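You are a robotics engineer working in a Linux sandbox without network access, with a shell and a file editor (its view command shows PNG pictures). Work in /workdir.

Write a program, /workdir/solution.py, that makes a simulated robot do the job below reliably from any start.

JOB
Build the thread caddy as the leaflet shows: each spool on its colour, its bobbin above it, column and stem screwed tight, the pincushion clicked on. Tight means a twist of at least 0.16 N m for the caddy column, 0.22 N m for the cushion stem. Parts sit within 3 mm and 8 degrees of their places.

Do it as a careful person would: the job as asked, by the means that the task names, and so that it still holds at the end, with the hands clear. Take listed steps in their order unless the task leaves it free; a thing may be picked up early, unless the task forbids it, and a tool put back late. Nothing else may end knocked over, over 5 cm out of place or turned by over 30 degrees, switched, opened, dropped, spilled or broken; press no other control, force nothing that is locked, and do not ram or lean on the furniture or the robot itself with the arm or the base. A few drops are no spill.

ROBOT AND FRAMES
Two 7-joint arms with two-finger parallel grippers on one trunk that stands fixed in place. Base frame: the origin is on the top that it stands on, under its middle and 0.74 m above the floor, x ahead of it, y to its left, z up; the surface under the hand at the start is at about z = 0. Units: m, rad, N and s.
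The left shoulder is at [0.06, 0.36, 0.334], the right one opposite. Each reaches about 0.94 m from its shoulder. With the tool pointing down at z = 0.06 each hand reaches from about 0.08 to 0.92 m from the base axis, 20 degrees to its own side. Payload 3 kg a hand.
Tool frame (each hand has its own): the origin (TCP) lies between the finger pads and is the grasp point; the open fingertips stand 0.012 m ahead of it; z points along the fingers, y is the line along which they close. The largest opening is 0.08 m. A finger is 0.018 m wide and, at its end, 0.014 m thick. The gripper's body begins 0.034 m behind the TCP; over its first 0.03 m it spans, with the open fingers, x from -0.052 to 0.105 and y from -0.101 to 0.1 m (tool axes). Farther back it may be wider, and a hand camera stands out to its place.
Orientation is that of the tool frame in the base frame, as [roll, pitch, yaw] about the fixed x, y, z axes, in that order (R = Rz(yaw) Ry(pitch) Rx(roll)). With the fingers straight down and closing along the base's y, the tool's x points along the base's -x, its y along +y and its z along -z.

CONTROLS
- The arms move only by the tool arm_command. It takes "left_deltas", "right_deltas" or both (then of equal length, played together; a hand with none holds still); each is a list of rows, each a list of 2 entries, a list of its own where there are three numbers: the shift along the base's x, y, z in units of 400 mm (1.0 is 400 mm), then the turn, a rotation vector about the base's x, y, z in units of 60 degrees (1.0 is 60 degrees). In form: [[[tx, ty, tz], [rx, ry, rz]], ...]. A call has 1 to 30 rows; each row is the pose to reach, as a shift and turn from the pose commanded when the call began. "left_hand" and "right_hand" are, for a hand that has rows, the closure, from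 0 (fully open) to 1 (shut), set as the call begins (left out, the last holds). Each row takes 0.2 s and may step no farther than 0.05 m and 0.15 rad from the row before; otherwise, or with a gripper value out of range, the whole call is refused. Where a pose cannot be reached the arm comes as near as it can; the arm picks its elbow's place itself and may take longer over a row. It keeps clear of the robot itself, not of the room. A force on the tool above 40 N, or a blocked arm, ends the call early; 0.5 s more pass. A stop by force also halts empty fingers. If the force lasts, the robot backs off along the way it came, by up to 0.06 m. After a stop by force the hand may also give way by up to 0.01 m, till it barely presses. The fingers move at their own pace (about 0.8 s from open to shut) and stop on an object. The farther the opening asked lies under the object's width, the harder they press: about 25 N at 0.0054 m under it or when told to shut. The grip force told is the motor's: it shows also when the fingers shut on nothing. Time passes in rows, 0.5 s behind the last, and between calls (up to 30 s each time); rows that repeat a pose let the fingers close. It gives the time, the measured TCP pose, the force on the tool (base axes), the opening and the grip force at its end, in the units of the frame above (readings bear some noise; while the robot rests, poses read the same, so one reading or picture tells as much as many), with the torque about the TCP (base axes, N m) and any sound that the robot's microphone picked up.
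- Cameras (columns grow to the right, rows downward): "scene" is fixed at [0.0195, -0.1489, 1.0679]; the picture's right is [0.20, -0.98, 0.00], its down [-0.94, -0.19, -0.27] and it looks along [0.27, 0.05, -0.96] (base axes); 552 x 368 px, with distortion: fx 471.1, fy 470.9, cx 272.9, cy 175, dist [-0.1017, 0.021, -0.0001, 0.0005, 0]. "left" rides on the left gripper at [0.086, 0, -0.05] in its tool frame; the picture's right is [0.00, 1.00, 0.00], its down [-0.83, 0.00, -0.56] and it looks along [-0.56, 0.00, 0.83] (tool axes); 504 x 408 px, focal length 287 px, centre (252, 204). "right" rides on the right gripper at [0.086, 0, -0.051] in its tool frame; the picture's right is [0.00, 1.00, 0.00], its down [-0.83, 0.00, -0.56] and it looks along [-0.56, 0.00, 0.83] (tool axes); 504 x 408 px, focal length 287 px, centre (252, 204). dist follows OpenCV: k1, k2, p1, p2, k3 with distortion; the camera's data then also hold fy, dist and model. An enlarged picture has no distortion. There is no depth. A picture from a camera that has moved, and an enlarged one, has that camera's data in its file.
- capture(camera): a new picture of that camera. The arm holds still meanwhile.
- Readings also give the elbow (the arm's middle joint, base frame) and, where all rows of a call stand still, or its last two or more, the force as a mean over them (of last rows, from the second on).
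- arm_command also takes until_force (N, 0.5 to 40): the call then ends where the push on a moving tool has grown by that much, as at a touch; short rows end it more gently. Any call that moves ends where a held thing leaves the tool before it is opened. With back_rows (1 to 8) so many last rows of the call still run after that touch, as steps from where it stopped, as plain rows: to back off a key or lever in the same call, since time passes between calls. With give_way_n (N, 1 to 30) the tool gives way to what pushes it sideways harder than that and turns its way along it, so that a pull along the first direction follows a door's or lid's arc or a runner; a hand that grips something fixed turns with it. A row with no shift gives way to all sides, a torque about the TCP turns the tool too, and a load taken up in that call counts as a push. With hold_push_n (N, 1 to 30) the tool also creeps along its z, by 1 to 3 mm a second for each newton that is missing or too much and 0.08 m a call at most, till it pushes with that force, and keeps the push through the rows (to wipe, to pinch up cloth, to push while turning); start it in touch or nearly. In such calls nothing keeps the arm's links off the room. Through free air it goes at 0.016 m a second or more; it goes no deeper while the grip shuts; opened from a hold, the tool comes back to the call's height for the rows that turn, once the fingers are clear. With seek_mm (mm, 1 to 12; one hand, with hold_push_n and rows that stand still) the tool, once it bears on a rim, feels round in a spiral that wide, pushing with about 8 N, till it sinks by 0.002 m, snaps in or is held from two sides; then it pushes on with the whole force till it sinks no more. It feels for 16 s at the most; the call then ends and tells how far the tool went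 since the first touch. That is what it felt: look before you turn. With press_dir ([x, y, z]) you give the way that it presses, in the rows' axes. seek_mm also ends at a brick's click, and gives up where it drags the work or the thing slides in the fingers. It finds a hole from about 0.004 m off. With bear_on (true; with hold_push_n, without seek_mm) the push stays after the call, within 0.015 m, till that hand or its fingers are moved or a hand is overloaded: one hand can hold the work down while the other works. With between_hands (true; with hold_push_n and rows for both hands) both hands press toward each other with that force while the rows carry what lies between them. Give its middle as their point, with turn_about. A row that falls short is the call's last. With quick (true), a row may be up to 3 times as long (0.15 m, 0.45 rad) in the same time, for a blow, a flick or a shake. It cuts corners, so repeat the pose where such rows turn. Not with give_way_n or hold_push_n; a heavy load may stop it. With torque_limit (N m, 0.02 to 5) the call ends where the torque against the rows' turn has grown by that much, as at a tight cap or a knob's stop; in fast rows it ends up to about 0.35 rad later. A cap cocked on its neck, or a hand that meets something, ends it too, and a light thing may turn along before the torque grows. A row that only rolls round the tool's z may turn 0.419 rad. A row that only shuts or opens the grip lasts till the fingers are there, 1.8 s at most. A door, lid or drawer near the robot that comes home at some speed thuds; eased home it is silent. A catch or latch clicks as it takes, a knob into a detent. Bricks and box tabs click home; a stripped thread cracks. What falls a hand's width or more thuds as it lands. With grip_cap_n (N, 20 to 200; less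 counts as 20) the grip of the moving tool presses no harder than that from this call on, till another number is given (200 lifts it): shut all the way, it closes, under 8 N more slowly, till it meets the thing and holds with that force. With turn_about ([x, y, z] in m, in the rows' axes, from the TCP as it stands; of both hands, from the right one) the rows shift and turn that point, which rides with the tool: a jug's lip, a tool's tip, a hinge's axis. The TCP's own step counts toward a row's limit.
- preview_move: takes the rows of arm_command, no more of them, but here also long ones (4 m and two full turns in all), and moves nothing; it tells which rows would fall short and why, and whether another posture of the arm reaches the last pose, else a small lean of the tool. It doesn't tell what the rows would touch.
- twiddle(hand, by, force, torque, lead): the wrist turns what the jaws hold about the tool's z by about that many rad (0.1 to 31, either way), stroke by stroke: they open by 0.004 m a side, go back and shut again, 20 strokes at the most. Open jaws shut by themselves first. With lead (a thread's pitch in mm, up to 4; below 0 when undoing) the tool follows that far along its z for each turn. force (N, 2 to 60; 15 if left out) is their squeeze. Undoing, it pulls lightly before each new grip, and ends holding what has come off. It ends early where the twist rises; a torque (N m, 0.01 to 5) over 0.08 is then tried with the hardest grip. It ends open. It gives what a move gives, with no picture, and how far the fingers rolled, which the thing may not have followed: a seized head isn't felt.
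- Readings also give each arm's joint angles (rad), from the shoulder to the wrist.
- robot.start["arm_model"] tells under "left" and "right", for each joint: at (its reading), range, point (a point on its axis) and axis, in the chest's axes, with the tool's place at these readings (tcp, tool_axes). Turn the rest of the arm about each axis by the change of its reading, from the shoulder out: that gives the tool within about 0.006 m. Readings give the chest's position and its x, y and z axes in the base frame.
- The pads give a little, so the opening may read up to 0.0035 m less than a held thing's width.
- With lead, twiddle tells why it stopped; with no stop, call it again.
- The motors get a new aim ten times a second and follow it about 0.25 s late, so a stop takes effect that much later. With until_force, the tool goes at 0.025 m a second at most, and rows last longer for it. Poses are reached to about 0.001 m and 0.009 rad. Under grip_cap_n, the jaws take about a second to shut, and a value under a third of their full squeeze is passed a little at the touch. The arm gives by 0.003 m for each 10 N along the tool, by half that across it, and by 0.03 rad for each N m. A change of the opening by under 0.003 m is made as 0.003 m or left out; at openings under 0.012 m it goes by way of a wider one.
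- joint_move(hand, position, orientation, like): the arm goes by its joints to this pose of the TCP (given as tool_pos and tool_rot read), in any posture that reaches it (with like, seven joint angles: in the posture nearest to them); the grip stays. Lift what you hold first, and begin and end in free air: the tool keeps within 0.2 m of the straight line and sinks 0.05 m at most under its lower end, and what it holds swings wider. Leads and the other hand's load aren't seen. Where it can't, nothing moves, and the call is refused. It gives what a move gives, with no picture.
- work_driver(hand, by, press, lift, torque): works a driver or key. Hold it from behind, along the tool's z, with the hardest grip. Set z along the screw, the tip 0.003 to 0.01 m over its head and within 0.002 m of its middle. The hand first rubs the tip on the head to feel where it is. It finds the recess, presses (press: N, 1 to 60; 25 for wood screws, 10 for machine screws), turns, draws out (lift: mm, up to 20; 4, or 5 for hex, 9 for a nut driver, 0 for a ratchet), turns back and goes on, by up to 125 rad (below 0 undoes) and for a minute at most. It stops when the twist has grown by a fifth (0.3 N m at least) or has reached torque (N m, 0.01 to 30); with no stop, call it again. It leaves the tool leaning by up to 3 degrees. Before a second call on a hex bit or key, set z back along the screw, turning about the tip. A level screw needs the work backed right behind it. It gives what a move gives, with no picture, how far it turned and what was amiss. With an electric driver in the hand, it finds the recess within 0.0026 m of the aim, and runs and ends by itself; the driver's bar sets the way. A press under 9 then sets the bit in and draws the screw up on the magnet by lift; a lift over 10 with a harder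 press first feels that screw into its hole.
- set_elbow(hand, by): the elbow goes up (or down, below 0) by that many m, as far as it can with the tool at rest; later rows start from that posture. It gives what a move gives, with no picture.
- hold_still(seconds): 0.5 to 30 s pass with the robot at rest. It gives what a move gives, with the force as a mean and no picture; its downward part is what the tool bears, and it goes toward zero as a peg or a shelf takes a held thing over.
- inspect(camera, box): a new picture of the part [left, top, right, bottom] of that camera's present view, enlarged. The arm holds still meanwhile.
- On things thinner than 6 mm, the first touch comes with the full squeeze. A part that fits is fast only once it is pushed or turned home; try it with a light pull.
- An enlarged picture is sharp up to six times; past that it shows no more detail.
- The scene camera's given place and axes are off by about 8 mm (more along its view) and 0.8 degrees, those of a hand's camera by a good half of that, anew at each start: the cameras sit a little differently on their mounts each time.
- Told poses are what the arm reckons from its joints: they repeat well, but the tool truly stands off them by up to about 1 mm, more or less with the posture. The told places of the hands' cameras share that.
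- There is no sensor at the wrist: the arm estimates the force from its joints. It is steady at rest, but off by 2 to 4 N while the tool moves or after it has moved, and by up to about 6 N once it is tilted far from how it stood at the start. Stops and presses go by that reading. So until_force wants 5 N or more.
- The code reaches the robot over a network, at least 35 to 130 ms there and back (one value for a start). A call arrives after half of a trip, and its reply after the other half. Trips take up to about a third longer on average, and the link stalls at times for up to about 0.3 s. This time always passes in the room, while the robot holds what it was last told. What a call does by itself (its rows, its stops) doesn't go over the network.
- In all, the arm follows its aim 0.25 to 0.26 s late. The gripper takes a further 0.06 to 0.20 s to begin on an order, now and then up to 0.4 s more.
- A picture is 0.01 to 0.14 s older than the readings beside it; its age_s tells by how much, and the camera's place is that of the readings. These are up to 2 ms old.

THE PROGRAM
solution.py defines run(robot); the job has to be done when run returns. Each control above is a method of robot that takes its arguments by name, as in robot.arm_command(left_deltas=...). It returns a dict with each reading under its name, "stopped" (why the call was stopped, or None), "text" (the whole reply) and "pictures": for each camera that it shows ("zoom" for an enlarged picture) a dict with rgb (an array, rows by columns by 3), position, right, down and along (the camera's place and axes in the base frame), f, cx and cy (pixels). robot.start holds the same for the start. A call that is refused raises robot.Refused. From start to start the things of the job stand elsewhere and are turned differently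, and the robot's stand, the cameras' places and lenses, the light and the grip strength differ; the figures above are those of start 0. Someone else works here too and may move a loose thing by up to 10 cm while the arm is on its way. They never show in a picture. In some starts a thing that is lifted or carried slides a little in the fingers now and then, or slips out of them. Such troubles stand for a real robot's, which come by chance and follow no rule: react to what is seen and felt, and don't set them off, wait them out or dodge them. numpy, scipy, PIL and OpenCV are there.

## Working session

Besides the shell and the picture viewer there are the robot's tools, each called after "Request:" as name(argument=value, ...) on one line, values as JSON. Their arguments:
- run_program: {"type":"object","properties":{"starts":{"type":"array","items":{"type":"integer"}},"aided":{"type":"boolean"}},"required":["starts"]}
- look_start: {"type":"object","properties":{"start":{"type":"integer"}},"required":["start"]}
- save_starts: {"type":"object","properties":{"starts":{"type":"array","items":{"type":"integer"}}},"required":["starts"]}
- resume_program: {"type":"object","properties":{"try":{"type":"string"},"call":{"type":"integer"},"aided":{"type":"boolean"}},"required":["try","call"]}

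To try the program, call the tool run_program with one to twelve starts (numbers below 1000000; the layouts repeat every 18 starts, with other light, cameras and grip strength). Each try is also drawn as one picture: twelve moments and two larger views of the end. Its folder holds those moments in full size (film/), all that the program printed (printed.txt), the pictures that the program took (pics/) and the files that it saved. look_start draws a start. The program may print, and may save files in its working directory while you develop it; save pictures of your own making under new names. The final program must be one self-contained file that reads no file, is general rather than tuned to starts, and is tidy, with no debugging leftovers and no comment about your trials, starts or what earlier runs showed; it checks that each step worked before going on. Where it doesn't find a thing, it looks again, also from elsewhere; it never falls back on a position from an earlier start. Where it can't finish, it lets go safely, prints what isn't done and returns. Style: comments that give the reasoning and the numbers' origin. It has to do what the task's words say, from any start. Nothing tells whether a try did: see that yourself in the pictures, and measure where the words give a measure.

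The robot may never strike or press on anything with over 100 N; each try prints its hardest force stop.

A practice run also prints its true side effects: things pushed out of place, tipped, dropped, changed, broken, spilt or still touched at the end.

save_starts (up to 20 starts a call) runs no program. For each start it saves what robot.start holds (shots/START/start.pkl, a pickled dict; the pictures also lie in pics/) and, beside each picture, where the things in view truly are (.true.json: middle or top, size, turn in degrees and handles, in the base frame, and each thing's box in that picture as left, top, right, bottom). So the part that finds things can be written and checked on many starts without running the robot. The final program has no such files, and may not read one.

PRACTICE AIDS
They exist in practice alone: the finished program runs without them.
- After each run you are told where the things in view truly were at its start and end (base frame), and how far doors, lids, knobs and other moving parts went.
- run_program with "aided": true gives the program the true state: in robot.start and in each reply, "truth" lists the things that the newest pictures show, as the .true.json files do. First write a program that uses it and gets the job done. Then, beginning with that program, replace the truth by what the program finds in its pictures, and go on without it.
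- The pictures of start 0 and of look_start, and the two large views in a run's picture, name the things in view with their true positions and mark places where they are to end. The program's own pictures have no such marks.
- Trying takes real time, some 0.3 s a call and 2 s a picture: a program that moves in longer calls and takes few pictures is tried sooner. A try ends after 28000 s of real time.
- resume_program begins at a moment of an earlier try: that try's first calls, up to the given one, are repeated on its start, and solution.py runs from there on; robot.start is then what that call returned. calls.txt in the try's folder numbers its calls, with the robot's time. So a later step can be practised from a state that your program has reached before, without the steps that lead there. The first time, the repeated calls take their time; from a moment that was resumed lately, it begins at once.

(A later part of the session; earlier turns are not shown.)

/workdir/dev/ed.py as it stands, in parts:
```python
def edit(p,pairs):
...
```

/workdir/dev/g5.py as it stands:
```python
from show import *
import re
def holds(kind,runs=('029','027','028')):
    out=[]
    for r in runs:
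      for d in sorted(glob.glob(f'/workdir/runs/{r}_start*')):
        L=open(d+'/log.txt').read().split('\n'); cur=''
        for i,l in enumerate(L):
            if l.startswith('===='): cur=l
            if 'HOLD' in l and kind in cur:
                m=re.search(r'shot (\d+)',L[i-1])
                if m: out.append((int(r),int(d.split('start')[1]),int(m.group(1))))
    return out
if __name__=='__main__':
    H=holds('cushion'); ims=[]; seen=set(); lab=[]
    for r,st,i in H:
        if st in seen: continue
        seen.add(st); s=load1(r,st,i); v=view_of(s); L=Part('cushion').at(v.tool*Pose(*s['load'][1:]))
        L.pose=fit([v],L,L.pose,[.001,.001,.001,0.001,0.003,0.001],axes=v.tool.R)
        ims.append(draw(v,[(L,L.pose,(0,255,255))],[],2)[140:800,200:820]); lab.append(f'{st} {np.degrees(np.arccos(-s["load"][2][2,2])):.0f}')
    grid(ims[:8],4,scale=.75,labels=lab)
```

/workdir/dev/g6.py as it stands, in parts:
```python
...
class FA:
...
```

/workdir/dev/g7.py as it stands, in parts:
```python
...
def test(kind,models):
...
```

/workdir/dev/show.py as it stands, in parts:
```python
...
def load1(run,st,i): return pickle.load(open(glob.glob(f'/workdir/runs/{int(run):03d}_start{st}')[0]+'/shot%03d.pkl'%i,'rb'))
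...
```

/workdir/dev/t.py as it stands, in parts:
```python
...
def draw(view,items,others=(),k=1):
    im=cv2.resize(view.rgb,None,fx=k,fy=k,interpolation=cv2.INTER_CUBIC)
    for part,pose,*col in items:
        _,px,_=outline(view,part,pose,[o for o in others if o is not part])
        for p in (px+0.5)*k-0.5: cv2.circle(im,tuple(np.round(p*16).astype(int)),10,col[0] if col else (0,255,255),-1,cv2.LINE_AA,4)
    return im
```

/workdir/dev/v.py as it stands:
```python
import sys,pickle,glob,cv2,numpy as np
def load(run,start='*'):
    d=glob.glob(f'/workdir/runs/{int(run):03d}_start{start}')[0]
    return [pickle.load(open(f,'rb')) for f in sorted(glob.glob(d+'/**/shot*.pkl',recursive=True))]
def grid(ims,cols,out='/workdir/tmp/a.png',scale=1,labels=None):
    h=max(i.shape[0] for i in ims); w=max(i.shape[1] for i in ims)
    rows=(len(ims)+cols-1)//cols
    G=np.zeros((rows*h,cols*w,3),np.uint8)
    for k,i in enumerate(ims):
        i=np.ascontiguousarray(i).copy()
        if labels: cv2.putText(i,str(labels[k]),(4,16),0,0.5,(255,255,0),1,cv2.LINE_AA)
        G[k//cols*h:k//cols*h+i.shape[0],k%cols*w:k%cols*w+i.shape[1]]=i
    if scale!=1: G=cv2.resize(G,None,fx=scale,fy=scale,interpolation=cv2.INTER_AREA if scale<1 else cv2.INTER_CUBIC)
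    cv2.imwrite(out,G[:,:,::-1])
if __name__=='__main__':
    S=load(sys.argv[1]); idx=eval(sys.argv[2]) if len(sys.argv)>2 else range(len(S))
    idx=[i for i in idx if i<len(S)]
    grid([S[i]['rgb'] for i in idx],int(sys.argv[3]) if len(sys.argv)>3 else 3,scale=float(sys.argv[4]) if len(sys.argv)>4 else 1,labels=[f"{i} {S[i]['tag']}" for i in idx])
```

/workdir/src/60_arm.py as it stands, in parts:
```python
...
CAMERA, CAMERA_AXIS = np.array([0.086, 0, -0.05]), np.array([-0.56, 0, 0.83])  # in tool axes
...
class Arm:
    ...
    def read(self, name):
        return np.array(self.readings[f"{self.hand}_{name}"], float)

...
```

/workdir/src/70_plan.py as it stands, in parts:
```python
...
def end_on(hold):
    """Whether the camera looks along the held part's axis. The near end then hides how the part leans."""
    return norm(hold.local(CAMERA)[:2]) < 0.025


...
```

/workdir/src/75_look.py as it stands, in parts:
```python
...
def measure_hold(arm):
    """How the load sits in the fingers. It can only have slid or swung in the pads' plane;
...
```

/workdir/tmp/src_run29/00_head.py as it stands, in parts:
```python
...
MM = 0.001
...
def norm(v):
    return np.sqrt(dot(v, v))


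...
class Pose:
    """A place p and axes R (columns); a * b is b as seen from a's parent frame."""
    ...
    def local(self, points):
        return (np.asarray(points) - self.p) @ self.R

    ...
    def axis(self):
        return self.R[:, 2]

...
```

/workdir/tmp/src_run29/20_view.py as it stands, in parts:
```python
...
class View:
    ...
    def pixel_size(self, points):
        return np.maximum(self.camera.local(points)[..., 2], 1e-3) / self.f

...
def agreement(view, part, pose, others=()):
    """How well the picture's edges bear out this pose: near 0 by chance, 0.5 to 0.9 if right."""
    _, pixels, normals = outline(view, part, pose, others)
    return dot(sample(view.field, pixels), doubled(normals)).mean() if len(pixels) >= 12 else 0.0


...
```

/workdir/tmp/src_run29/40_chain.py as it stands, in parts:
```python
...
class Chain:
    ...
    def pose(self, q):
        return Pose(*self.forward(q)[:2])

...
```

```bash
cd /workdir; cat src/70_plan.py
```

```text
# ---------------------------------------------------------------- choosing grips

HEADINGS = np.radians(np.arange(0, 360, 10))
# Tilts of the fingers against the vertical. At the last ones the camera or the hand's back just clears the table.
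TILTS = (0, -0.25, 0.25, -0.5, 0.5, -0.7, 0.7, -0.92, 0.92, -1.06, 1.06, 0.56, 0.6, -0.86, -0.96)
STEEPEST = 1.15  # tilted any farther, the hand's body would lie on the table
# Costs: 1 stands for 8 mm of room beside the hand. A transfer under EASY is taken
# as it is, or under RIGHTING if the hand has to tilt by a right angle to stand the part up.
# An approach over WORST is worth its risk only if there is no other, and then up to LAST_RESORT.
EASY, RIGHTING, WORST, LAST_RESORT = 4.0, 5.5, 6.0, 10.0
ROOMY = 0.07  # free space round a spot in which a leaning hand can work
LOOK_RISE = 0.025  # from this far over its pin a held spool no longer hides the pin's tip
# N m that the wrist has to feel: a quarter more than the task asks, for its estimate is rough.
SCREWS = {"column": 0.20, "stem": 0.28}
FASTENED = (*SCREWS, "cushion")
# The TCP's height on a part, and its width there. The pads reach from 12 mm ahead of
# the TCP to 7 mm behind it. The tier is taken by a peg: the palm does not fit between them.
GRIPS = {"spool": (0.045, 0.029), "bobbin": (0.015, 0.0205), "column": (0.091, 0.031),
         "stem": (0.078, 0.048), "cushion": (0.017, 0.049), "tier": (0.071, 0.005)}


def thickness(part, hold):
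    """How far it keeps the pads apart, held by its two ends or else by its sides."""
    return part.length if abs(hold.axis[1]) > 0.7 else GRIPS[part.kind][1]


def opening(part, hold):
    """Open jaws stand this far apart for it: 5 mm of play a side."""
    return thickness(part, hold) + 0.010


@dataclass
class Approach:
    """A way straight down to a tool pose, from a posture above it."""
    arm: Arm
    tool: Pose
    hold: Pose  # the part in tool axes
    above: np.ndarray
    cost: float
    drop: float = 0.0  # how far over its seat the part is let go


@dataclass
class Transfer:
    """One arm takes a part and puts it on a spot of the table, or else where it belongs."""
    part: Part
    take: Approach
    put: Approach
    spot: Pose = None

    @property
    def cost(self):
        return self.take.cost + self.put.cost


@contextmanager
def supposing(poses):
    """For planning: as if these parts stood at these poses, or (None) were gone."""
    real = {part: part.pose for part in poses}
    for part, pose in poses.items():
        part.pose = pose
    try:
        yield
    finally:
        for part, pose in real.items():
            part.pose = pose


def tops(balls):
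    """Only the highest of the balls that stand over each square millimetre."""
    balls = balls[np.argsort(-balls[:, 2])]
    return balls[np.unique(np.round(balls[:, :2] / MM) @ [1, 1e4], return_index=True)[1]]


def room_above(tool, boxes, balls):
    """The least clearance on the way straight down to a tool pose whose y is level. A ball
    that lies beyond a box in a level or downward direction does so all the way up."""
    down = np.arctan2(-tool.R[2, 0], -tool.R[2, 2])
    angles = np.clip(np.pi / 4 * (np.round(down / (np.pi / 4)) + np.arange(-3, 4)), down - np.pi / 2, down + np.pi / 2)
    directions = np.c_[np.sin(angles), np.cos(angles)]
    ends = dot(np.where(directions > 0, boxes[:, 1:, ::2], boxes[:, :1, ::2]), directions)
    centres = tool.local(balls[:, :3]).T
    beyond = ((directions @ centres[::2])[None] - ends[..., None]).max(1)
    beside = np.maximum(boxes[:, 0, 1:2] - centres[1], centres[1] - boxes[:, 1, 1:2])
    distance = np.sqrt((np.maximum(beyond, 0) ** 2 + np.maximum(beside, 0) ** 2).min(0)) - balls[:, 3]
    return distance.min(initial=AMPLE)


def best_approach(arm, part, options, watched, watch_from, limit):
    """The cheapest of the options (tool pose, hold) to come down to with open jaws, or
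    None. Costs are for little room, a tilted hand, a strained arm, likeness to a try that
    failed, and watched points that the camera can't see when it is watch_from higher."""
    scene, chain, boxes = arm.scene, arm.chain, hand_boxes(opening(part, options[0][1]))
    if lowest(options[0][0], HAND_BOXES) < scene.floor(watched.mean(0)) + 3 * MM:
        return None
    space, others = Space(arm, but=part), scene.near(watched[0], part)
    near = space.things[norm((space.things[:, :3] - watched[0])[:, :2]) < 0.25]
    near = tops(near[near[:, 2] + near[:, 3] > lowest(options[0][0], boxes) - 2 * MM])
    rated = []
    for tool, hold in options:
        pitch = np.pi - tool.lean
        cost = 1.25 * pitch ** 2 + 0.25 * (pitch > 0.1) + arm.misgiving(tool)
        if cost < limit and (room := room_above(tool, boxes, near)) > 2 * MM:
            rated.append((cost + 0.008 / room, tool, hold))
    best = None
    for cost, tool, hold in sorted(rated, key=lambda r: r[0]):
        postures = chain.postures(tool) if cost < limit else np.zeros((0, 7))
        postures = postures[np.argsort(chain.strain(postures))[:32:8]]
        postures = postures[cost + chain.strain(postures) < limit]
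        if not len(postures) or clearance(tool, HAND_BOXES, space.robot) < HAND_KEEPS:
            continue
        eye = tool(CAMERA) + watch_from * Z
        cost += 2 * np.any([o.hides(watched, eye, o.pose, MM) for o in others] or [False], 0).mean()
        loaded = np.vstack([boxes, load_box(part, hold)])
        starts = (tool.shifted(rise * Z) for rise in np.arange(watch_from, 0.3, 0.01) if cost < limit)
        start = next((s for s in starts if clearance(s, loaded, near, scene.safe_level) > 0.018), None)
        for q in postures if start else ():
            room = space.room(q, HAND_BOXES)
            if np.all(room > (2 * MM, 0)) and (above := chain.follow(q, start)) is not None:
                robot = min(room[1], space.room(above, HAND_BOXES)[1])
                total = cost + max(chain.strain(q), chain.strain(above)) + 40 * (AMPLE - HAND_KEEPS - robot)
                if robot > 0 and total < limit and space.room(above, loaded)[0] > 2 * MM:
                    best, limit = Approach(arm, tool, hold, above, total), total
                    break
    return best


def grips(part, tilt):
    """Sets of options (tool pose, hold) that close square to the part's axis, each with
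    a cost. Within a set the part sits alike in the fingers."""
    def options(pose, attitudes, height, tips, back=0.0):
        """The TCP is at this height on the part, short of its axis by `back`; the fingertips keep off the floor."""
        tools = [Pose(pose(height * Z) - back * np.sign(pitch) * toward(heading), hand_axes(heading, pitch))
                 for heading, pitch in attitudes if abs(pitch) < STEEPEST]
        tools = [t.shifted(max(0, floor + tips - lowest(t, finger_boxes(0))) * Z) for t in tools]
        return [(tool, tool.inverse() * pose) for tool in tools]

    def sets(pose):
        headings, height = (bearing(pose.axis), bearing(-pose.axis)), GRIPS[part.kind][0]
        attitudes = [(heading, tilt) for heading in HEADINGS] if pose.lean < 0.1 else list(
            zip(headings, (tilt - pose.lean, tilt + pose.lean)))
        if pose.lies:
            # By its head it can be stood up; by its middle or foot it can at least be laid elsewhere.
            places = [min(height, part.length), part.length / 2] + [4 * MM] * (part.kind in SCREWS)
            for heading, place, (cost, tips) in itertools.product(headings, places, ((0, 3), (0.8, 7.5), (2, 11.5))):
                if tips * MM < part.radius:
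                    yield cost, options(pose, [(heading, tilt)], place, tips * MM)
                    # A spool or bobbin that has rolled up against something still has its ends free.
                    if part.colour and place == part.length / 2 and abs(pose.axis[2]) < 0.1:
                        yield cost + 2, options(pose, [(heading + np.pi / 2, tilt)], place, tips * MM)
        elif part.kind == "tier":
            for at, attitude in itertools.product(UPPER.values(), attitudes[::3]):
                on_peg = options(pose * Pose(at_height(at, 0)), [attitude], height, 0)
                yield 0, [(tool, tool.inverse() * pose) for tool, _ in on_peg]
        elif part.kind == "bobbin":
            # The pads' edge crosses its axis 3 mm over its underside, or at most 8 mm: the hand stays
            # higher to clear a rim or spools, or a tilted one stops short to keep off a pedestal.
            corner = 0.012 * abs(np.sin(tilt)) - 0.009 * np.cos(tilt)
            for cost, tips, short in ((0, 3, 0), (0.5, 3, 3), (0.8, 5.5, 0), (1.5, 3, 5), (1.8, 5.5, 2.5), (2, 7.5, 0)):
                if abs(tilt) > 0.4 or not short:
                    back = corner + short * MM / np.tan(max(abs(tilt), 0.4))
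                    yield cost, options(pose, attitudes, 0, tips * MM, max(back, 0))
        else:
            yield 0, options(pose, attitudes, height, 3 * MM)

    skin, poses = part.pose(part.skin), [part.pose]
    floor = skin[:, 2].min()
    if part.colour:  # spools and bobbins are alike at both ends
        poses.append(part.pose * Pose(part.length * Z, spin(X, np.pi)))
    return [(cost, found) for pose in poses for cost, found in sets(pose)
            if found and clearance(found[0][0], HAND_BOXES, as_balls(skin)) > MM]


def ways_to_take(arms, part, tilts=TILTS, limit=WORST):
    """The best approach of each arm for each way of holding the part, the cheapest first."""
    ways, watched = [], part.pose(circle(part.radius, part.face, 8))
    for arm, tilt in itertools.product(arms, tilts):
        for cost, options in grips(part, tilt):
            if way := best_approach(arm, part, options, watched, 0.05, limit - cost):
                ways.append(replace(way, cost=way.cost + cost))
    return sorted(ways, key=lambda way: way.cost)


def way_to_put(arm, part, hold, spot=None, limit=WORST):
    """The best approach that brings the part, held like this, home or else to a spot."""
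    if spot is None and end_on(hold):
        return None
    home, pin = (part.home, part.pin) if spot is None else (spot, 0.02)
    turns = [0] if part.keyed and spot is None else HEADINGS
    if home.lies:  # the turn about the part's axis that brings the hand on top
        turns = [bearing(-home.R[2]) - bearing(hold.R[2])]
    # Where the palm would meet the stem's cap, a spool is let go short of its seat and slides
    # the rest. So is a bobbin, if the fingertips reach past it or the hand would meet the table.
    best, drops = None, (0, 0.009, 0.018) if part.kind == "spool" and spot is None else (0,)
    if part.kind == "bobbin" and not home.lies:
        least = np.clip(2 * MM - lowest(hold.inverse(), finger_boxes(0)), 0, 0.011)
        drops = (least, 0.02) if spot else (least,)
    for drop in drops:
        options = [(home * Pose(drop * Z, spin(Z, a)) * hold.inverse(), hold) for a in turns]
        tool, bottom = options[0][0], home(part.skin)[:, 2].min()
        if np.pi - tool.lean < STEEPEST and lowest(tool, finger_boxes(0)) > bottom + MM:
            watched = home(circle(4 * MM, pin, 6))
            if way := best_approach(arm, part, options, watched, pin + LOOK_RISE - drop, limit - 100 * drop):
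                best = replace(way, cost=way.cost + 100 * drop, drop=drop)
                limit = best.cost
    return best


def end_on(hold):
    """Whether the camera looks along the held part's axis. The near end then hides how the part leans."""
    return norm(hold.local(CAMERA)[:2]) < 0.025


def in_line(hold):
    """Whether the wrist's roll would turn the held part about its own axis."""
    return hold.axis[2] < -np.cos(0.03) and norm(hold.p[:2]) < 1.8 * MM


def best_transfer(part, takes, spot=None, limit=2 * WORST):
    best = None
    for take in takes:
        if put := take.cost < limit and way_to_put(take.arm, part, take.hold, spot, min(WORST, limit - take.cost)):
            best = Transfer(part, take, put, spot)
            limit = best.cost
    return best


def free_spots(arms, part, spare=0.025):
    """Places to set a part down, in a tray or on the open table ahead of the base
    and to its right, with this much room all round; those that both arms reach well first."""
    scene = arms[0].scene
    grid = np.array([(x, y, 0) for x in np.arange(-2, 3) * 0.045 for y in np.arange(-2, 3) * 0.045])
    areas = [tray.pose for tray in scene.trays] + [scene.base.pose * Pose((0.2, y, 0)) for y in (0, -0.225)]
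    points = np.vstack([area(grid) for area in areas])
    balls = np.vstack([scene.balls(part), Space(arms[0]).robot])
    balls = balls[balls[:, 2] - balls[:, 3] < 0.25]

    def awkward(point):
        room = (norm((balls[:, :3] - point)[:, :2]) - balls[:, 3]).min() - part.radius
        reach = max(abs(norm((point - arm.chain.shoulder)[:2]) - 0.52) for arm in arms)
        return reach + 0.003 / room if room > spare else np.inf

    return [Pose(at_height(p, scene.floor(p))) for p in sorted(points, key=awkward) if awkward(p) < np.inf]


def beds(arms, part):
    """Poses in which a part can be laid down in the open, with room for a leaning hand to stand it up."""
    rests = fallen(part)
    rests += [rest * Pose(part.length * Z, spin(X, np.pi)) for rest in rests if part.colour]
    return [resting(part, rest.shifted(spot.p), spot.p[2])
            for spot in free_spots(arms, part, ROOMY)[:3] for rest in rests[::4]]


def plan(arms, part):
    """The next transfer toward fitting the part. Mostly a nearly upright hand can take it straight to its place."""
    return (best_transfer(part, ways_to_take(arms, part, TILTS[:3]), limit=2.0)
            or hard_transfer(arms, part, WORST) or hard_transfer(arms, part, LAST_RESORT))


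def hard_transfer(arms, part, limit):
    """To its place if any grip makes that easy, else by way of a better spot,
    else a neighbour that is in the way goes aside first."""
    takes = ways_to_take(arms, part, TILTS, limit)
    best = best_transfer(part, takes)
    cost = best.cost if best else np.inf
    if cost < (RIGHTING if part.pose.lies else EASY):
        return best
    first = righting(arms, part, takes) if part.pose.lies else relay(arms, part, takes, cost - 1)
    return first or clearing(arms, part, takes[0].cost - 1.5 if takes else limit) or best


def relay(arms, part, takes, limit):
    """A transfer to a spot from which the part gets home, if both together cost less than the limit."""
    for spot in free_spots(arms, part)[:6]:
        if first := best_transfer(part, takes, spot, limit - 1):
            with supposing({part: spot}):
                if best_transfer(part, ways_to_take(arms, part, TILTS[:5]), limit=min(WORST, limit - first.cost)):
                    return first
    return None


def righting(arms, part, takes):
    """A transfer that stands a fallen part up, or else lays it where that can be done."""
    def stand_up(ways, limit):
        return next(filter(None, (best_transfer(part, ways, spot, limit) for spot in spots)), None)

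    spots = (free_spots(arms, part, ROOMY) or free_spots(arms, part))[:3]
    if transfer := stand_up(takes, RIGHTING):
        return transfer
    for bed in beds(arms, part):
        if transfer := best_transfer(part, takes, bed):
            with supposing({part: bed}):
                if stand_up(ways_to_take(arms, part, TILTS[4:8]), RIGHTING - 0.5):
                    return transfer
    return stand_up(takes, 2 * WORST)


def clearing(arms, part, limit):
    """A transfer that takes a loose neighbour out of the way of an approach cheaper than the limit."""
    loose = [p for p in arms[0].scene.near(part.pose.p, part) if not p.fitted]
    with supposing(dict.fromkeys(loose)):
        takes = ways_to_take(arms, part)
    if not takes or takes[0].cost >= limit:
        return None
    boxes = hand_boxes(opening(part, takes[0].hold))
    room = {p: room_above(takes[0].tool, boxes, as_balls(p.pose(p.skin))) for p in loose}
    for neighbour in sorted((p for p in loose if room[p] < 0.008), key=room.get):
        ways = ways_to_take(arms, neighbour)
        for spot in [s for s in free_spots(arms, neighbour) if norm(s.p - part.pose.p) > 0.16][:4]:
            if transfer := best_transfer(neighbour, ways, spot):
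                return transfer
    return None


def viewpoint(arm, points, distance, headings, others=()):
    """An easy posture in which the camera is aimed at the points from this far, past the others; or None."""
    space, options = Space(arm), []
    for heading, pitch in itertools.product(headings, (0, -0.25, 0.25, -0.5)):
        axes = hand_axes(heading, pitch)
        tool = Pose(points.mean(0) - axes @ (CAMERA + distance * CAMERA_AXIS), axes)
        postures = arm.chain.postures(tool)
        if len(postures) and not any(o.hides(points, tool(CAMERA), o.pose, MM).any() for o in others):
            q = postures[arm.chain.strain(postures).argmin()]
            if tool.p[0] > arm.chain.shoulder[0] and space.room(q, arm.boxes(), arm.scene.safe_level).min() > 0.02:
                options.append((arm.chain.strain(q) + abs(pitch) + arm.misgiving(tool), q))
    cost, q = min(options, key=lambda o: o[0], default=(np.inf, None))
    return q if cost < 2 else None
```

```bash
cd /workdir; cat src/80_job.py; cat dev/x30.py; cat dev/g7.py; cat dev/g9.py
```

```text
# ---------------------------------------------------------------- handling

# Where a part misses its pin, it is tried this far to each side: bore and chamfer forgive 1.7 mm.
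PECKS = [0 * Z, 0 * Z, *(1.5 * MM * toward(a) for a in np.radians([0, 180, 90, 270]))]


def withdraw(way):
    arm = way.arm
    arm.move(Pose(at_height(arm.aim.p, max(arm.aim.p[2], arm.chain.pose(way.above).p[2])), arm.aim.R))


def grip(part, way):
    arm = way.arm
    arm.other.park()
    part.pose = planned = way.tool * way.hold
    arm.set_gap(opening(part, way.hold))
    with arm.attempt(way.tool):
        arm.travel(way.above)
        locate(arm, part, 0.010)
        if part.apart(part.pose, planned) > 6 * MM:
            raise Setback(f"the {part.name} has been moved")
        tool = part.pose * way.hold.inverse()
        arm.check_way(arm.line(tool))
        # A second look from just above it is sharper, and shows whether it is still there.
        near = (part.pose(part.skin)[:, 2].max() + 0.025 - tool.p[2]) * Z
        arm.descend(tool.shifted(near))
        locate(arm, part, 0.003)
        tool = part.pose * way.hold.inverse()
        arm.settle(tool.shifted(near - 0.008 * Z))
        arm.descend(tool)
        arm.set_gap(0)
        arm.load, arm.hold, arm.heard, part.pose = part, arm.tool.inverse() * part.pose, "", None
        arm.check_grip()


def let_go(arm, part, place):
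    arm.set_gap(opening(part, arm.hold))
    arm.load, part.pose = None, place


def destination(arm, spot, wanted):
    """Where the load goes (None for its place) and by which approach. If it can't
    get where it was meant to go as it is held now, it is set down for a new grip."""
    first, arms = [spot] if spot or arm.load is wanted else [], [arm, arm.other]
    for spot in first + free_spots(arms, arm.load)[:25] + beds(arms, arm.load):
        if way := way_to_put(arm, arm.load, arm.hold, spot, 2 * WORST):
            return spot, way
    raise Setback(f"there is no way to put the {arm.load.name} anywhere")


def deliver(arm, spot, wanted):
    """Carries the load over its destination and puts it there, planning anew whenever it has slid."""
    part = arm.load
    arm.other.park()
    measure_hold(arm)
    for _ in range(6):
        spot, way = destination(arm, spot, wanted)
        with arm.attempt(way.tool):
            arm.travel(way.above)
        measure_hold(arm)
        if as_planned(way) and (set_down(way, spot) if spot else put_on(way)):
            return withdraw(way)
    raise Setback(f"the {part.name} keeps sliding in the fingers")


def as_planned(way):
    return way.arm.load.apart(way.arm.hold, way.hold) < 3 * MM


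def set_down(way, spot):
    arm = way.arm
    spot = Pose(spot.p, (way.tool * way.hold).R)
    tool = tool_for(arm, spot).shifted(way.drop * Z)
    with arm.attempt(way.tool):
        arm.check_way(arm.line(tool))
    arm.descend(tool.shifted(0.012 * Z))
    if arm.feel(tool.shifted(-0.5 * MM * Z), 3 * MM) > 4 * MM:
        raise Setback(f"the spot for the {arm.load.name} is not free")
    let_go(arm, arm.load, spot)
    return True


def put_on(way):
    """Brings the load onto the tip of its pin and then home. Tells False if it slid before that."""
    arm, part = way.arm, way.arm.load
    # It is tried this far past the tip, and has missed if it doesn't get half of its free way. That way
    # is only 3 mm for the stem and 4 to 5 mm for column and cushion: then a thread or the catch stops them.
    depth = 6 * MM if part.kind in FASTENED else 8 * MM
    missed = 4.5 * MM if part.kind == "stem" else 3.9 * MM
    for peck in PECKS:
        over = tool_for(arm, part.home).shifted((part.pin + LOOK_RISE) * Z)
        pose = lookout(arm, over, part.home(circle(5 * MM, part.pin, 8)), arm.scene.near(part.home.p, part.anchor))
        with arm.attempt(way.tool):
            arm.check_way(arm.line(pose))
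        arm.move(pose)
        measure_hold(arm)
        if not as_planned(way):
            return False
        measure_anchor(arm, part)
        tool = tool_for(arm, part.home).shifted(peck)
        if norm((tool.p - arm.aim.p)[:2]) > 5 * MM:
            arm.move(Pose(at_height(tool.p, arm.aim.p[2]), tool.R))
        with arm.attempt(way.tool):
            arm.check_way(arm.line(tool.shifted(way.drop * Z)))
        arm.settle(tool.shifted((part.pin + 3 * MM) * Z))
        if arm.feel(tool.shifted((part.pin - depth) * Z), 1.5 * MM) < missed:
            if part.kind in SCREWS and not in_line(arm.hold):
                let_go(arm, part, Pose((arm.tool * arm.hold).p))  # it stands on its stud, to be gripped anew
            else:
                seat(arm, tool.shifted(way.drop * Z))
            return True
        arm.move(tool.shifted((part.pin + LOOK_RISE) * Z))
    arm.shunned.append(way.tool)
    deliver(arm, None, None)  # it may not sit in the fingers as it seems to, so it is set down for a new grip
    raise Setback(f"the {part.name} does not find its pin")


def seat(arm, tool):
    """Takes a load that is on its pin the rest of the way, toward this tool pose, and lets it go.
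    Unless it was felt or heard to go all the way home, a look has to show that."""
    part = arm.load
    try:
        if part.kind in FASTENED:
            part.fitted = screw(arm) if part.kind in SCREWS else click(arm)
        else:
            arm.feel(tool)  # should it bind on the way, it slides the rest once it is let go
    finally:
        let_go(arm, part, part.home)  # in any case, or the hand might lift the whole caddy by it
    arm.move(arm.aim.shifted(max(0.04, part.pin) * Z))
    if not part.fitted:
        check_seat(arm, part)


def screw(arm):
    """Screws the load tight, and tells whether that took all the turns of its thread.
    Both threads are M8, with a pitch of 1.25 mm, and are tight after 25 rad."""
    def twiddle(by, torque, force):
        reply = arm.call("twiddle", hand=arm.hand, by=by, force=force, torque=torque, lead=1.25)
        arm.aim = arm.tool
        rolled.append(reply.get("fingers rolled", 0))
        return "rose to the torque" in (reply["stopped"] or "")

    part, rolled = arm.load, []
    arm.press(6)
    # The twist builds up over the last 50 degrees. One more stroke takes up the rest of them; else
    # the stem would later turn the column on, and the tier with it. The slim column needs the
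    # hardest grip for that, and may slip even so. On the stem that grip would turn the whole caddy.
    tight, firm = SCREWS[part.kind], 60 if part.kind == "column" else 20
    if not any(twiddle(30, tight, 20) and (twiddle(1, 0.32, firm) or twiddle(6, tight, firm)) for _ in range(4)):
        raise Setback(f"the {part.name} does not get tight")
    return 24 < sum(rolled) < 28


def click(arm):
    """Presses ever harder until the catch is heard, then eases off so that the arm won't spring down."""
    def clicked(force):
        arm.press(force)
        return "snap" in arm.heard or "click" in arm.heard

    done = any(clicked(force) for force in (12, 18, 24, 30, 30))
    arm.press(4)
    if not done:
        raise Setback("the cushion does not click on")
    return True


# ---------------------------------------------------------------- the job

# Places of the TCP, heading and pitch from which the cameras see the whole table
# from two sides, well above the leaflet.
STATIONS = {"left": (((0.40, 0.45, 0.36), 0, -0.45), ((0.40, 0.12, 0.36), 0, -0.45),
                     ((0.42, 0.00, 0.37), np.pi, -0.15), ((0.42, 0.40, 0.37), np.pi, -0.15)),
            "right": (((0.40, -0.30, 0.36), 0, -0.45), ((0.40, 0.00, 0.36), 0, -0.45),
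                      ((0.42, 0.20, 0.37), np.pi, -0.15), ((0.42, -0.25, 0.37), np.pi, -0.15))}


class Job:
    def __init__(self, robot):
        readings = dict(robot.start)
        self.scene = Scene(robot.start)
        self.arms = left, right = [Arm(robot, hand, readings, self.scene) for hand in HANDS]
        left.other, right.other = right, left
        self.troubled = False  # whether things may no longer be as they were last seen

    @property
    def holder(self):
        return next((arm for arm in self.arms if arm.load), None)

    @property
    def missing(self):
        return [p for p in self.scene.parts if p.pose is None and all(arm.load is not p for arm in self.arms)]

    def visit(self, arm, posture):
        """Takes the arm to the posture, if there is one, and tells whether it got there. The other arm makes way."""
        if posture is None:
            return False
        arm.other.park()
        try:
            with arm.attempt(arm.chain.pose(posture)):
                arm.travel(posture)
        except Detour:
            return False
        return True

    def overview(self, arm):
        views = []
        for place, heading, pitch in STATIONS[arm.hand]:
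            postures = arm.chain.postures(Pose(place, hand_axes(heading, pitch)))
            if self.visit(arm, postures[arm.chain.strain(postures).argmin()]):
                views.append(arm.look())
        return views or [arm.look()]

    def survey(self):
        """The first look at the table, which also calibrates the hands' cameras on the base."""
        scene, base = self.scene, self.scene.base
        for arm in self.arms:
            arm.rise()
        views = {arm: self.overview(arm) for arm in self.arms}
        everything = sum(views.values(), [])
        scene.find_caddy(everything)
        for arm in self.arms:
            arm.mount, base.pose = calibrate(views[arm], base)
        scene.find_surroundings(everything)
        # Near views from four sides tell a shift of the camera from a turn of it.
        for arm in reversed(self.arms):
            for heading in np.radians([180, 90, 0, -90]):
                if self.visit(arm, viewpoint(arm, base.pose([0.04 * Z]), 0.24, heading + np.radians([0, -30, 30]))):
                    views[arm].append(arm.look(base.pose(base.skin)))
            arm.mount, base.pose = calibrate(views[arm], base)
        scene.find_parts(everything)
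        self.search(everything)

    def close_up(self, points, others):
        """Brings a camera close to the points, in clear view of them, and gives its arm; or None."""
        arms = sorted(self.arms, key=lambda arm: (arm.load is not None, norm(arm.tool.p - points[0])))
        for distance, arm in itertools.product((0.2, 0.24, 0.3, 0.38), arms):
            if self.visit(arm, viewpoint(arm, points, distance, HEADINGS[::3], others)):
                return arm
        return None

    def follow_hunches(self, views, kind, tried):
        """From afar a fallen part shows too few edges to be sure of, so each likely place is looked at closely."""
        scene, wanted = self.scene, [p for p in self.missing if p.kind == kind]
        for hunch in scene.hunches(views, wanted) if wanted else ():
            part, middle, others = wanted[0], hunch(wanted[0].middle), scene.near(hunch.p)
            if any(part.apart(hunch, pose) < 6 * MM for pose in tried) or any(o.covers(middle) for o in others):
                continue
            tried.append(hunch)
            if arm := self.close_up(middle + circle(0.008, 0, 4), others):
                view = arm.look(surroundings(part, hunch))
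                if pose := recognise(view, part, hunch, others + arm.carried):
                    scene.assign([view], wanted, [pose])
            if not (wanted := [p for p in wanted if p.pose is None]):
                break

    def search(self, views):
        """Finds the missing parts by these views, or else from more places, near the base first."""
        targets = [np.array([[x, y, 0]]) for x in (0.1, 0.3, 0.5) for y in np.arange(-0.6, 0.61, 0.2)]
        targets.sort(key=lambda target: norm(target[0] - self.scene.base.pose.p))
        tried = {kind: [] for kind in LARGE_FIRST}
        for batch in (targets[:7], targets[7:14], targets[14:], []):
            for kind in LARGE_FIRST:
                self.follow_hunches(views, kind, tried[kind])
            if not self.missing:
                return
            views = []
            for target in sorted(batch, key=lambda target: -target[0, 1]):
                arm = self.arms[0 if target[0, 1] > 0.1 else 1]
                if self.visit(arm, viewpoint(arm, target, 0.3, HEADINGS[::4])):
                    views.append(arm.look())

    def recover(self, wanted):
        """After a setback nothing is taken for granted: not the grip, nor any loose thing's place."""
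        self.arms[0].call("hold_still", seconds=1.0)
        for arm in self.arms:
            with suppress(Setback):
                arm.check_grip()
        if wanted in self.missing:
            wanted.pose = wanted.home  # it may have slid down its pin, so the hands keep clear until that is known
        for arm in self.arms:
            arm.rise()
        views = sum((self.overview(arm) for arm in self.arms), [])
        self.scene.check(views)
        # From afar, a bare dot can pass for a part on its pin.
        if wanted.on_pin and (arm := self.close_up(top_of(wanted), self.scene.near(wanted.home.p, wanted))):
            measure_anchor(arm, wanted)
            wanted.pose = look_at_pin(arm, wanted)
        self.search(views)

    def advance(self, part):
        """One transfer toward fitting the part."""
        if self.holder:
            return deliver(self.holder, None, part)
        if part.pose is None:
            raise Setback(f"the {part.name} is not to be found")
        if part.on_pin:
            return self.complete(part)
        transfer = plan(self.arms, part)
        if transfer is None:
            raise Setback(f"no grip reaches the {part.name}")
        grip(transfer.part, transfer.take)
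        withdraw(transfer.take)
        deliver(transfer.take.arm, transfer.spot, part)

    def complete(self, part):
        """Finishes a part that was left on its pin. It isn't lifted, for it may have taken hold."""
        if part.kind not in FASTENED and part.apart(part.pose, part.home) < 2.5 * MM:
            part.pose, part.fitted = Pose(part.home.p, part.pose.R), True
            return
        ways = ways_to_take(self.arms, part, TILTS[:1] if part.kind in SCREWS else TILTS)
        if not ways:
            raise Setback(f"no grip reaches the {part.name}")
        arm = ways[0].arm
        grip(part, ways[0])
        seat(arm, arm.aim.shifted((part.home.p - (arm.tool * arm.hold).p)[2] * Z))
        withdraw(ways[0])

    def fit(self, part):
        """Tells whether the part got to its place. A hard one takes up to five transfers and
        as many detours; the other rounds are spare, unless they keep ending in the same way."""
        reasons = []
        for _ in range(20):
            try:
                if not self.scene.table:
                    self.survey()
                elif self.troubled:
                    self.recover(part)
                self.troubled = False
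                self.advance(part)
            except Detour as detour:
                print(f"{part.name}: {detour}")
            except (Setback, ValueError) as setback:  # the latter if a picture leaves a fit without a solution
                print(f"{part.name}: {setback}")
                self.troubled = True
                reasons.append(str(setback))
            if part.fitted or (len(reasons) >= 5 and len(set(reasons[-5:])) == 1):
                break
        return part.fitted

    def finish(self):
        """Sets down whatever is still held and takes the hands out of the way, in up to three tries each."""
        for arm in self.arms * 3:
            try:
                if arm.load:
                    deliver(arm, None, None)
                arm.park()
            except Setback as setback:
                print(f"{arm.hand} arm: {setback}")


def run(robot):
    job = Job(robot)
    for part in job.scene.parts:
        if not job.fit(part):
            break
    job.finish()
    undone = [part.name for part in job.scene.parts if not part.fitted]
    print("Not done: " + ", ".join(undone) if undone else "The caddy is built.")

ONLY=[False]
_grips=grips
def grips(part,tilt):
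    return [g for g in _grips(part,tilt) if not ONLY[0] or part.pose is not ONLY[0] or abs(g[1][0][1].axis[1])>.7]
def run(robot):
    job=resumed(robot,59%18,'/workdir/runs/029_start59/state.pkl'); sc=job.scene
    sc.fixed=np.vstack([POST,as_balls(sc.base.pose(COUNTER_EDGE),.015),as_balls(sc.base.pose(MACHINE_ROOM),.15),as_balls(sc.trays[0].pose(LEAFLET_ROOM),3*MM),as_balls(sc.trays[1].pose(CLOTH_ROOM),3*MM)])
    s=pickle.load(open('/workdir/runs/029_start59/shot176.pkl','rb'))
    for p in (sc.base,*sc.parts): x,R,p.fitted=s['scene'][p.name]; p.pose=Pose(x,R)
    for part in sc.parts:
        if part.fitted: continue
        if part.colour and not part.pose.lies:
          try:
            log('#### staging',part.name)
            takes=ways_to_take(job.arms,part,TILTS[3:11])
            T=next(filter(None,(best_transfer(part,takes,b) for b in beds(job.arms,part))),None)
            if T:
                grip(part,T.take); withdraw(T.take); deliver(T.take.arm,T.spot,part)
                ONLY[0]=part.pose
            else: log('no staging')
          except Setback as e: print('staging',e); job.troubled=True
        if not job.fit(part): break
    job.finish(); print([p.name for p in sc.parts if not p.fitted])
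from g6 import *
def seqs(kind,runs=('029','027')):
    """(first shot, last shot before the first FEEL) of each grip"""
    out=[]
    for r in runs:
      for d in sorted(glob.glob(f'/workdir/runs/{r}_start*')):
        L=open(d+'/log.txt').read().split('\n'); cur=[]; on=False
        for i,l in enumerate(L):
            if "_hand': 1.0" in l: cur=[]; on=True
            if 'HOLD' in l and on and (m:=re.search(r'shot (\d+)',L[i-1])): cur.append(int(m.group(1)))
            if 'FEEL' in l and on and cur:
                on=False; k=(int(r),int(d.split('start')[1])); a,b=load1(*k,cur[0]),load1(*k,cur[-1])
                if a['load'] and a['load'][0].endswith(kind): out.append((k+(cur[-1],),a,b))
    return out
def test(kind,models):
  Q=seqs(kind); print(len(Q))
  for name,sol in models.items():
    if sol: SHAPES[kind]=[sol]
    E=[]; line=''
    for k,s0,s in Q:
        a=FA(s,kind); a.hold=first=Pose(*s0['load'][1:])
        try: measure_hold(a)
        except Setback: line+=f' {k} lost'; continue
        sw=np.degrees(rotvec(a.hold.R@first.R.T)[1]); D=(a.hold.p-first.p); d=(D-(D@first.axis)*first.axis)[0]*1000
        sc=agreement(a.v,a.load,a.tool*a.hold); E.append((d,sw,sc))
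        if abs(d)>1.4 or abs(sw)>3: line+=f'\n   {k} {s["load"][0]} ({d:.1f} {D@first.axis*1000:.1f} {sw:.1f})'
    E=np.array(E); print(name,'median',np.median(E,0),'std',E.std(0),'q90',np.quantile(np.abs(E),.9,axis=0),'min sc',E[:,2].min(),line,flush=True)
if __name__=='__main__':
  def bob(r,extra): return Solid([(10.25, 0), (10.25, 1), (r, 1), (r, 10.7), (10.25, 10.7), (10.25, 11.7)],[(3, 0), (10.25, 0), (10.25, 1), (10.25, 10.7), (10.25, 11.7), (3, 11.7)]+[(r,1)]*extra)
  test('bobbin',dict(E=bob(9.55,1)))
from g7 import *
import g6,t
def trial():
    first=Pose(*load1(30,59,2)['load'][1:]); out=[]
    for i in (2,3,4,6,8,10):
        a=FA(load1(30,59,i),'spool'); a.hold=first; t0=time.process_time(); measure_hold(a)
        out.append('%.1f %s'%(np.degrees(rotvec(a.hold.R@first.R.T)[1]),(a.hold.p-first.p)*1000))
    print(out,time.process_time()-t0)
import time
trial()
src=open('/workdir/src/20_view.py').read().replace("step = max(1.0 * MM, 3 * view.pixel_size(pose.p))","step = 3 * view.pixel_size(pose(np.outer((0, part.length), Z))).min()")
exec(src[src.index('def outline'):src.index('def agreement')],t.__dict__)
trial()
for k in ('spool','bobbin','stem','column','cushion'):
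    for key,s0,s in seqs(k):
        h=Pose(*s0['load'][1:]); d=norm(h.local(CAMERA)[:2])
        if d<.045: print(key,s0['load'][0],'%.0f'%(d*1000),'drift %.1f'%np.degrees(rotvec(s['load'][2]@h.R.T)[1]))
```

```bash
cd /workdir/dev; cp -r ../src ../tmp/src_before_fine; cat > /tmp/e.py <<'E'
import sys; sys.path.insert(0,'.')
from ed import edit
edit('20_view.py',[("    step = max(1.0 * MM, 3 * view.pixel_size(pose.p))\n","    step = max(0.4 * MM, 3 * view.pixel_size(pose(np.outer((0, part.length), Z))).min())\n")])
edit('70_plan.py',[("""    if spot is None and end_on(hold):
        return None
    home, pin""","""    home, pin"""),('''def end_on(hold):
    """Whether the camera looks along the held part's axis. The near end then hides how the part leans."""
    return norm(hold.local(CAMERA)[:2]) < 0.025


''','')])
E
python3 /tmp/e.py; cat > /tmp/t1.py <<'E'
import sys,time; sys.path.insert(0,'.')
from g7 import *
for k in sys.argv[1:]:
    t0=time.process_time(); print(k); test(k,dict(old=None)); print(time.process_time()-t0)
E
export OMP_NUM_THREADS=1; (timeout 560 python3 /tmp/t1.py bobbin column cushion > /tmp/a.txt 2>&1 &) ; timeout 560 python3 /tmp/t1.py spool stem tier > /tmp/b.txt 2>&1; cat /tmp/a.txt /tmp/b.txt
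```

```text
bobbin
172
old median [ 0.13 -0.09  0.86] std [0.49 0.85 0.06] q90 [0.6  0.93 0.91] min sc 0.5846659000078956 
   (29, 70, 82) yellow bobbin (-3.5 13.2 -6.1)
   (29, 70, 153) pink bobbin (1.4 1.0 -4.4)
   (27, 43, 62) teal bobbin (1.6 0.7 -4.9)
   (27, 45, 64) teal bobbin (-1.9 -1.2 0.2)
34.030202452000005
column
20
old median [0.74 0.59 0.73] std [0.45 0.17 0.04] q90 [1.22 0.77 0.78] min sc 0.6522211982493109 
   (29, 63, 20) column (1.4 0.7 0.6)
   (29, 69, 20) column (1.4 1.1 0.3)
12.892662935000004
cushion
19
old median [ 0.17 -0.33  0.88] std [0.42 0.71 0.07] q90 [0.72 0.98 0.89] min sc 0.6797341941054272 
5.727969088999998
spool
177
old median [0.09 0.05 0.81] std [0.44 0.27 0.05] q90 [0.62 0.31 0.86] min sc 0.5499570399288036 
   (27, 40, 237) pink spool (-2.8 0.4 1.9)
   (27, 45, 36) green spool (-1.5 0.3 0.3)
59.654842424
stem
20
old median [0.28 0.01 0.7 ] std [0.4  0.27 0.06] q90 [0.81 0.28 0.75] min sc 0.5257386195546371 
27.720766599999997
tier
20
old median [-0.1  -0.09  0.87] std [0.89 0.77 0.05] q90 [0.63 0.36 0.92] min sc 0.7428984314452091 
   (29, 59, 115) tier (-4.0 -3.1 -3.6)
9.315984809
```

```bash
cd /workdir/dev; cat t.py | head -30; cat g6.py | head -40; grep -n "shot 7[6-9]\|shot 8[0-4]" -A1 ../runs/029_start70/log.txt | head -60
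```

```text
import glob,sys
exec(''.join(open(f).read() for f in sorted(glob.glob('/workdir/src/[0-8]*.py'))))
from v import *
np.set_printoptions(precision=2,suppress=True,linewidth=170)
CAL3={'right':np.r_[np.array([3,-2.1,7])*MM,np.radians([.64,-.28,-.1])],'left':np.r_[np.array([-2.9,.7,-2.1])*MM,np.radians([-.1,-.17,.35])]}
def mkview(s,mount=None):
    h=s['cam']; r=s['read']
    tool=Pose(r[h+'_tool_pos'],Rotation.from_euler('xyz',r[h+'_tool_rot']).as_matrix())
    return View(s,h,tool,r[h+'_finger_gap'],CAL3[h] if mount is None else mount)
def draw(view,items,others=(),k=1):
    im=cv2.resize(view.rgb,None,fx=k,fy=k,interpolation=cv2.INTER_CUBIC)
    for part,pose,*col in items:
        _,px,_=outline(view,part,pose,[o for o in others if o is not part])
        for p in (px+0.5)*k-0.5: cv2.circle(im,tuple(np.round(p*16).astype(int)),10,col[0] if col else (0,255,255),-1,cv2.LINE_AA,4)
    return im
from g5 import *
class FA:
    def __init__(s,sh,kind):
        s.v=view_of(sh); s.tool=s.v.tool; s.load=Part(kind); s.hold=Pose(*sh['load'][1:])
    def check_grip(s): pass
    def look(s,p): return s.v
if __name__=='__main__':
  H=holds('cushion'); S=[load1(*h) for h in H]
  top=[(23.6, 23), (18.5, 30), (11.5, 33), (1, 34)]
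  for name,sol in dict(old=SHAPES['cushion'][0],
     A=Solid([(23,0),(23,9),(21.7,9),(24.7,17),*top],[(23,0),(23,9),(21.7,9)]),
     B=Solid([(23,0),(23,9),(21.3,9),(24.7,16),*top],[(23,0),(23,9),(21.3,9)]),
     C=Solid([(23,0),(23,9),(22,9),(24.7,16),*top],[(23,0),(23,9),(22,9)])).items():
    SHAPES['cushion']=[sol]; line=''; last=None; E=[]
    for h,s in zip(H,S):
        a=FA(s,'cushion')
        if h[:2]!=last: line+=f'\n  {h[1]}:'; last=h[:2]; first=a.hold
        measure_hold(a); sw=np.degrees(rotvec(a.hold.R@first.R.T)[1]); d=(a.hold.p-first.p); d=(d-(d@first.axis)*first.axis)[0]*1000
        sc=agreement(a.v,a.load,a.tool*a.hold)
        line+=f' ({d:.1f} {sw:.1f})'; E.append((d,sw,sc))
    E=np.array(E); print(name,E.mean(0),E.std(0),np.abs(E).max(0),line.replace('\n',''),flush=True)
476:  shot 76 f 640
477-  ANCHOR 0.72 [318.3 196.7 -0.1 | ax 0.0 0.0 | yaw -2.0]
--
487:  shot 77 f 705
488-  SEAT 0.85 [0.04 0.29 0.34] [362.2 226.4 71.9 | ax 0.0 0.0 | yaw -2.0]
--
499:  shot 78 f 727
500-  LOCATE 0.84 yellow bobbin [72.7 -157.9 -0.2 | ax 0.0 -0.0 | yaw 0.1]
--
503:  shot 79 f 505
504-  LOCATE 0.71 yellow bobbin [72.4 -158.9 -0.6 | ax 0.0 -0.0 | yaw 0.1]
--
510:  shot 80 f 534
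511-  HOLD 0.80 [10.38 -0.67 13.23 | sw -31.6 side 0.3]
--
514:  shot 81 f 526
515-  HOLD 0.85 [10.00 -0.50 14.20 | sw -33.8 side 0.3]
--
517:  shot 82 f 534
518-  HOLD 0.83 [10.08 -0.41 14.55 | sw -33.9 side 0.3]
519:  shot 83 f 466
520-  ANCHOR 0.68 [317.4 197.9 -0.9 | ax 0.0 0.0 | yaw -1.6]
--
530:  shot 84 f 511
531-  SEAT 0.75 [ 0.32 -0.23 -0.2 ] [359.4 165.6 71.1 | ax 0.0 0.0 | yaw -1.6]
```

```bash
cd /workdir/dev; cat > g10.py <<'E'
from g7 import *
import t
OLD=open('/workdir/tmp/src_before_fine/20_view.py').read(); NEW=open('/workdir/src/20_view.py').read()
def use(src): exec(src[src.index('def outline'):src.index('def agreement')],t.__dict__)
def sw(h): return np.degrees(np.arctan2(h.axis[0],-h.axis[2]))
if __name__=='__main__':
  ims=[]
  for key,idx in (((29,70),(80,81,82)),((29,70),(151,152,153)),((27,43),(60,61,62))):
    first=Pose(*load1(*key,idx[0])['load'][1:]); print(key,'first',first.p*1000,sw(first))
    for src in (OLD,NEW):
      use(src)
      for i in idx:
        a=FA(load1(*key,i),'bobbin'); a.hold=first; measure_hold(a)
        print('  ','old' if src is OLD else 'new',i,a.hold.p*1000,'%.1f %.2f'%(sw(a.hold),agreement(a.v,a.load,a.tool*a.hold)))
      ims.append(draw(a.v,[(a.load,a.tool*a.hold)]))
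  cv2.imwrite('/workdir/tmp/a.png',np.vstack([np.hstack(ims[i:i+2]) for i in (0,2,4)])[...,::-1])
E
OMP_NUM_THREADS=1 timeout 300 python3 g10.py
```

```text
(29, 70) first [10.21  0.05 14.33] -34.37788528439821
   old 80 [10.5  -0.65 13.13] -31.7 0.75
   old 81 [10.01 -0.49 14.2 ] -33.8 0.81
   old 82 [10.33 -0.38 14.35] -34.0 0.77
   new 80 [10.5  -0.66 13.14] -31.7 0.76
   new 81 [10.01 -0.5  14.19] -33.8 0.79
   new 82 [-0.74  0.41  5.8 ] -28.2 0.79
(29, 70) first [10.18 -0.07 14.92] -34.49209318337972
   old 151 [11.32 -0.47 12.82] -30.6 0.61
   old 152 [ 9.8  -0.2  14.53] -34.3 0.85
   old 153 [11.02 -0.47 13.15] -30.1 0.61
   new 151 [11.33 -0.47 12.82] -30.6 0.61
   new 152 [ 9.78 -0.19 14.54] -34.2 0.84
   new 153 [11.01 -0.45 13.15] -30.1 0.62Traceback (most recent call last):
  File "/workdir/dev/g10.py", line 9, in <module>
    first=Pose(*load1(*key,idx[0])['load'][1:]); print(key,'first',first.p*1000,sw(first))
                ~~~~~~~~~~~~~~~~~~~~~~~~~~^^^^
TypeError: 'NoneType' object is not subscriptable
```

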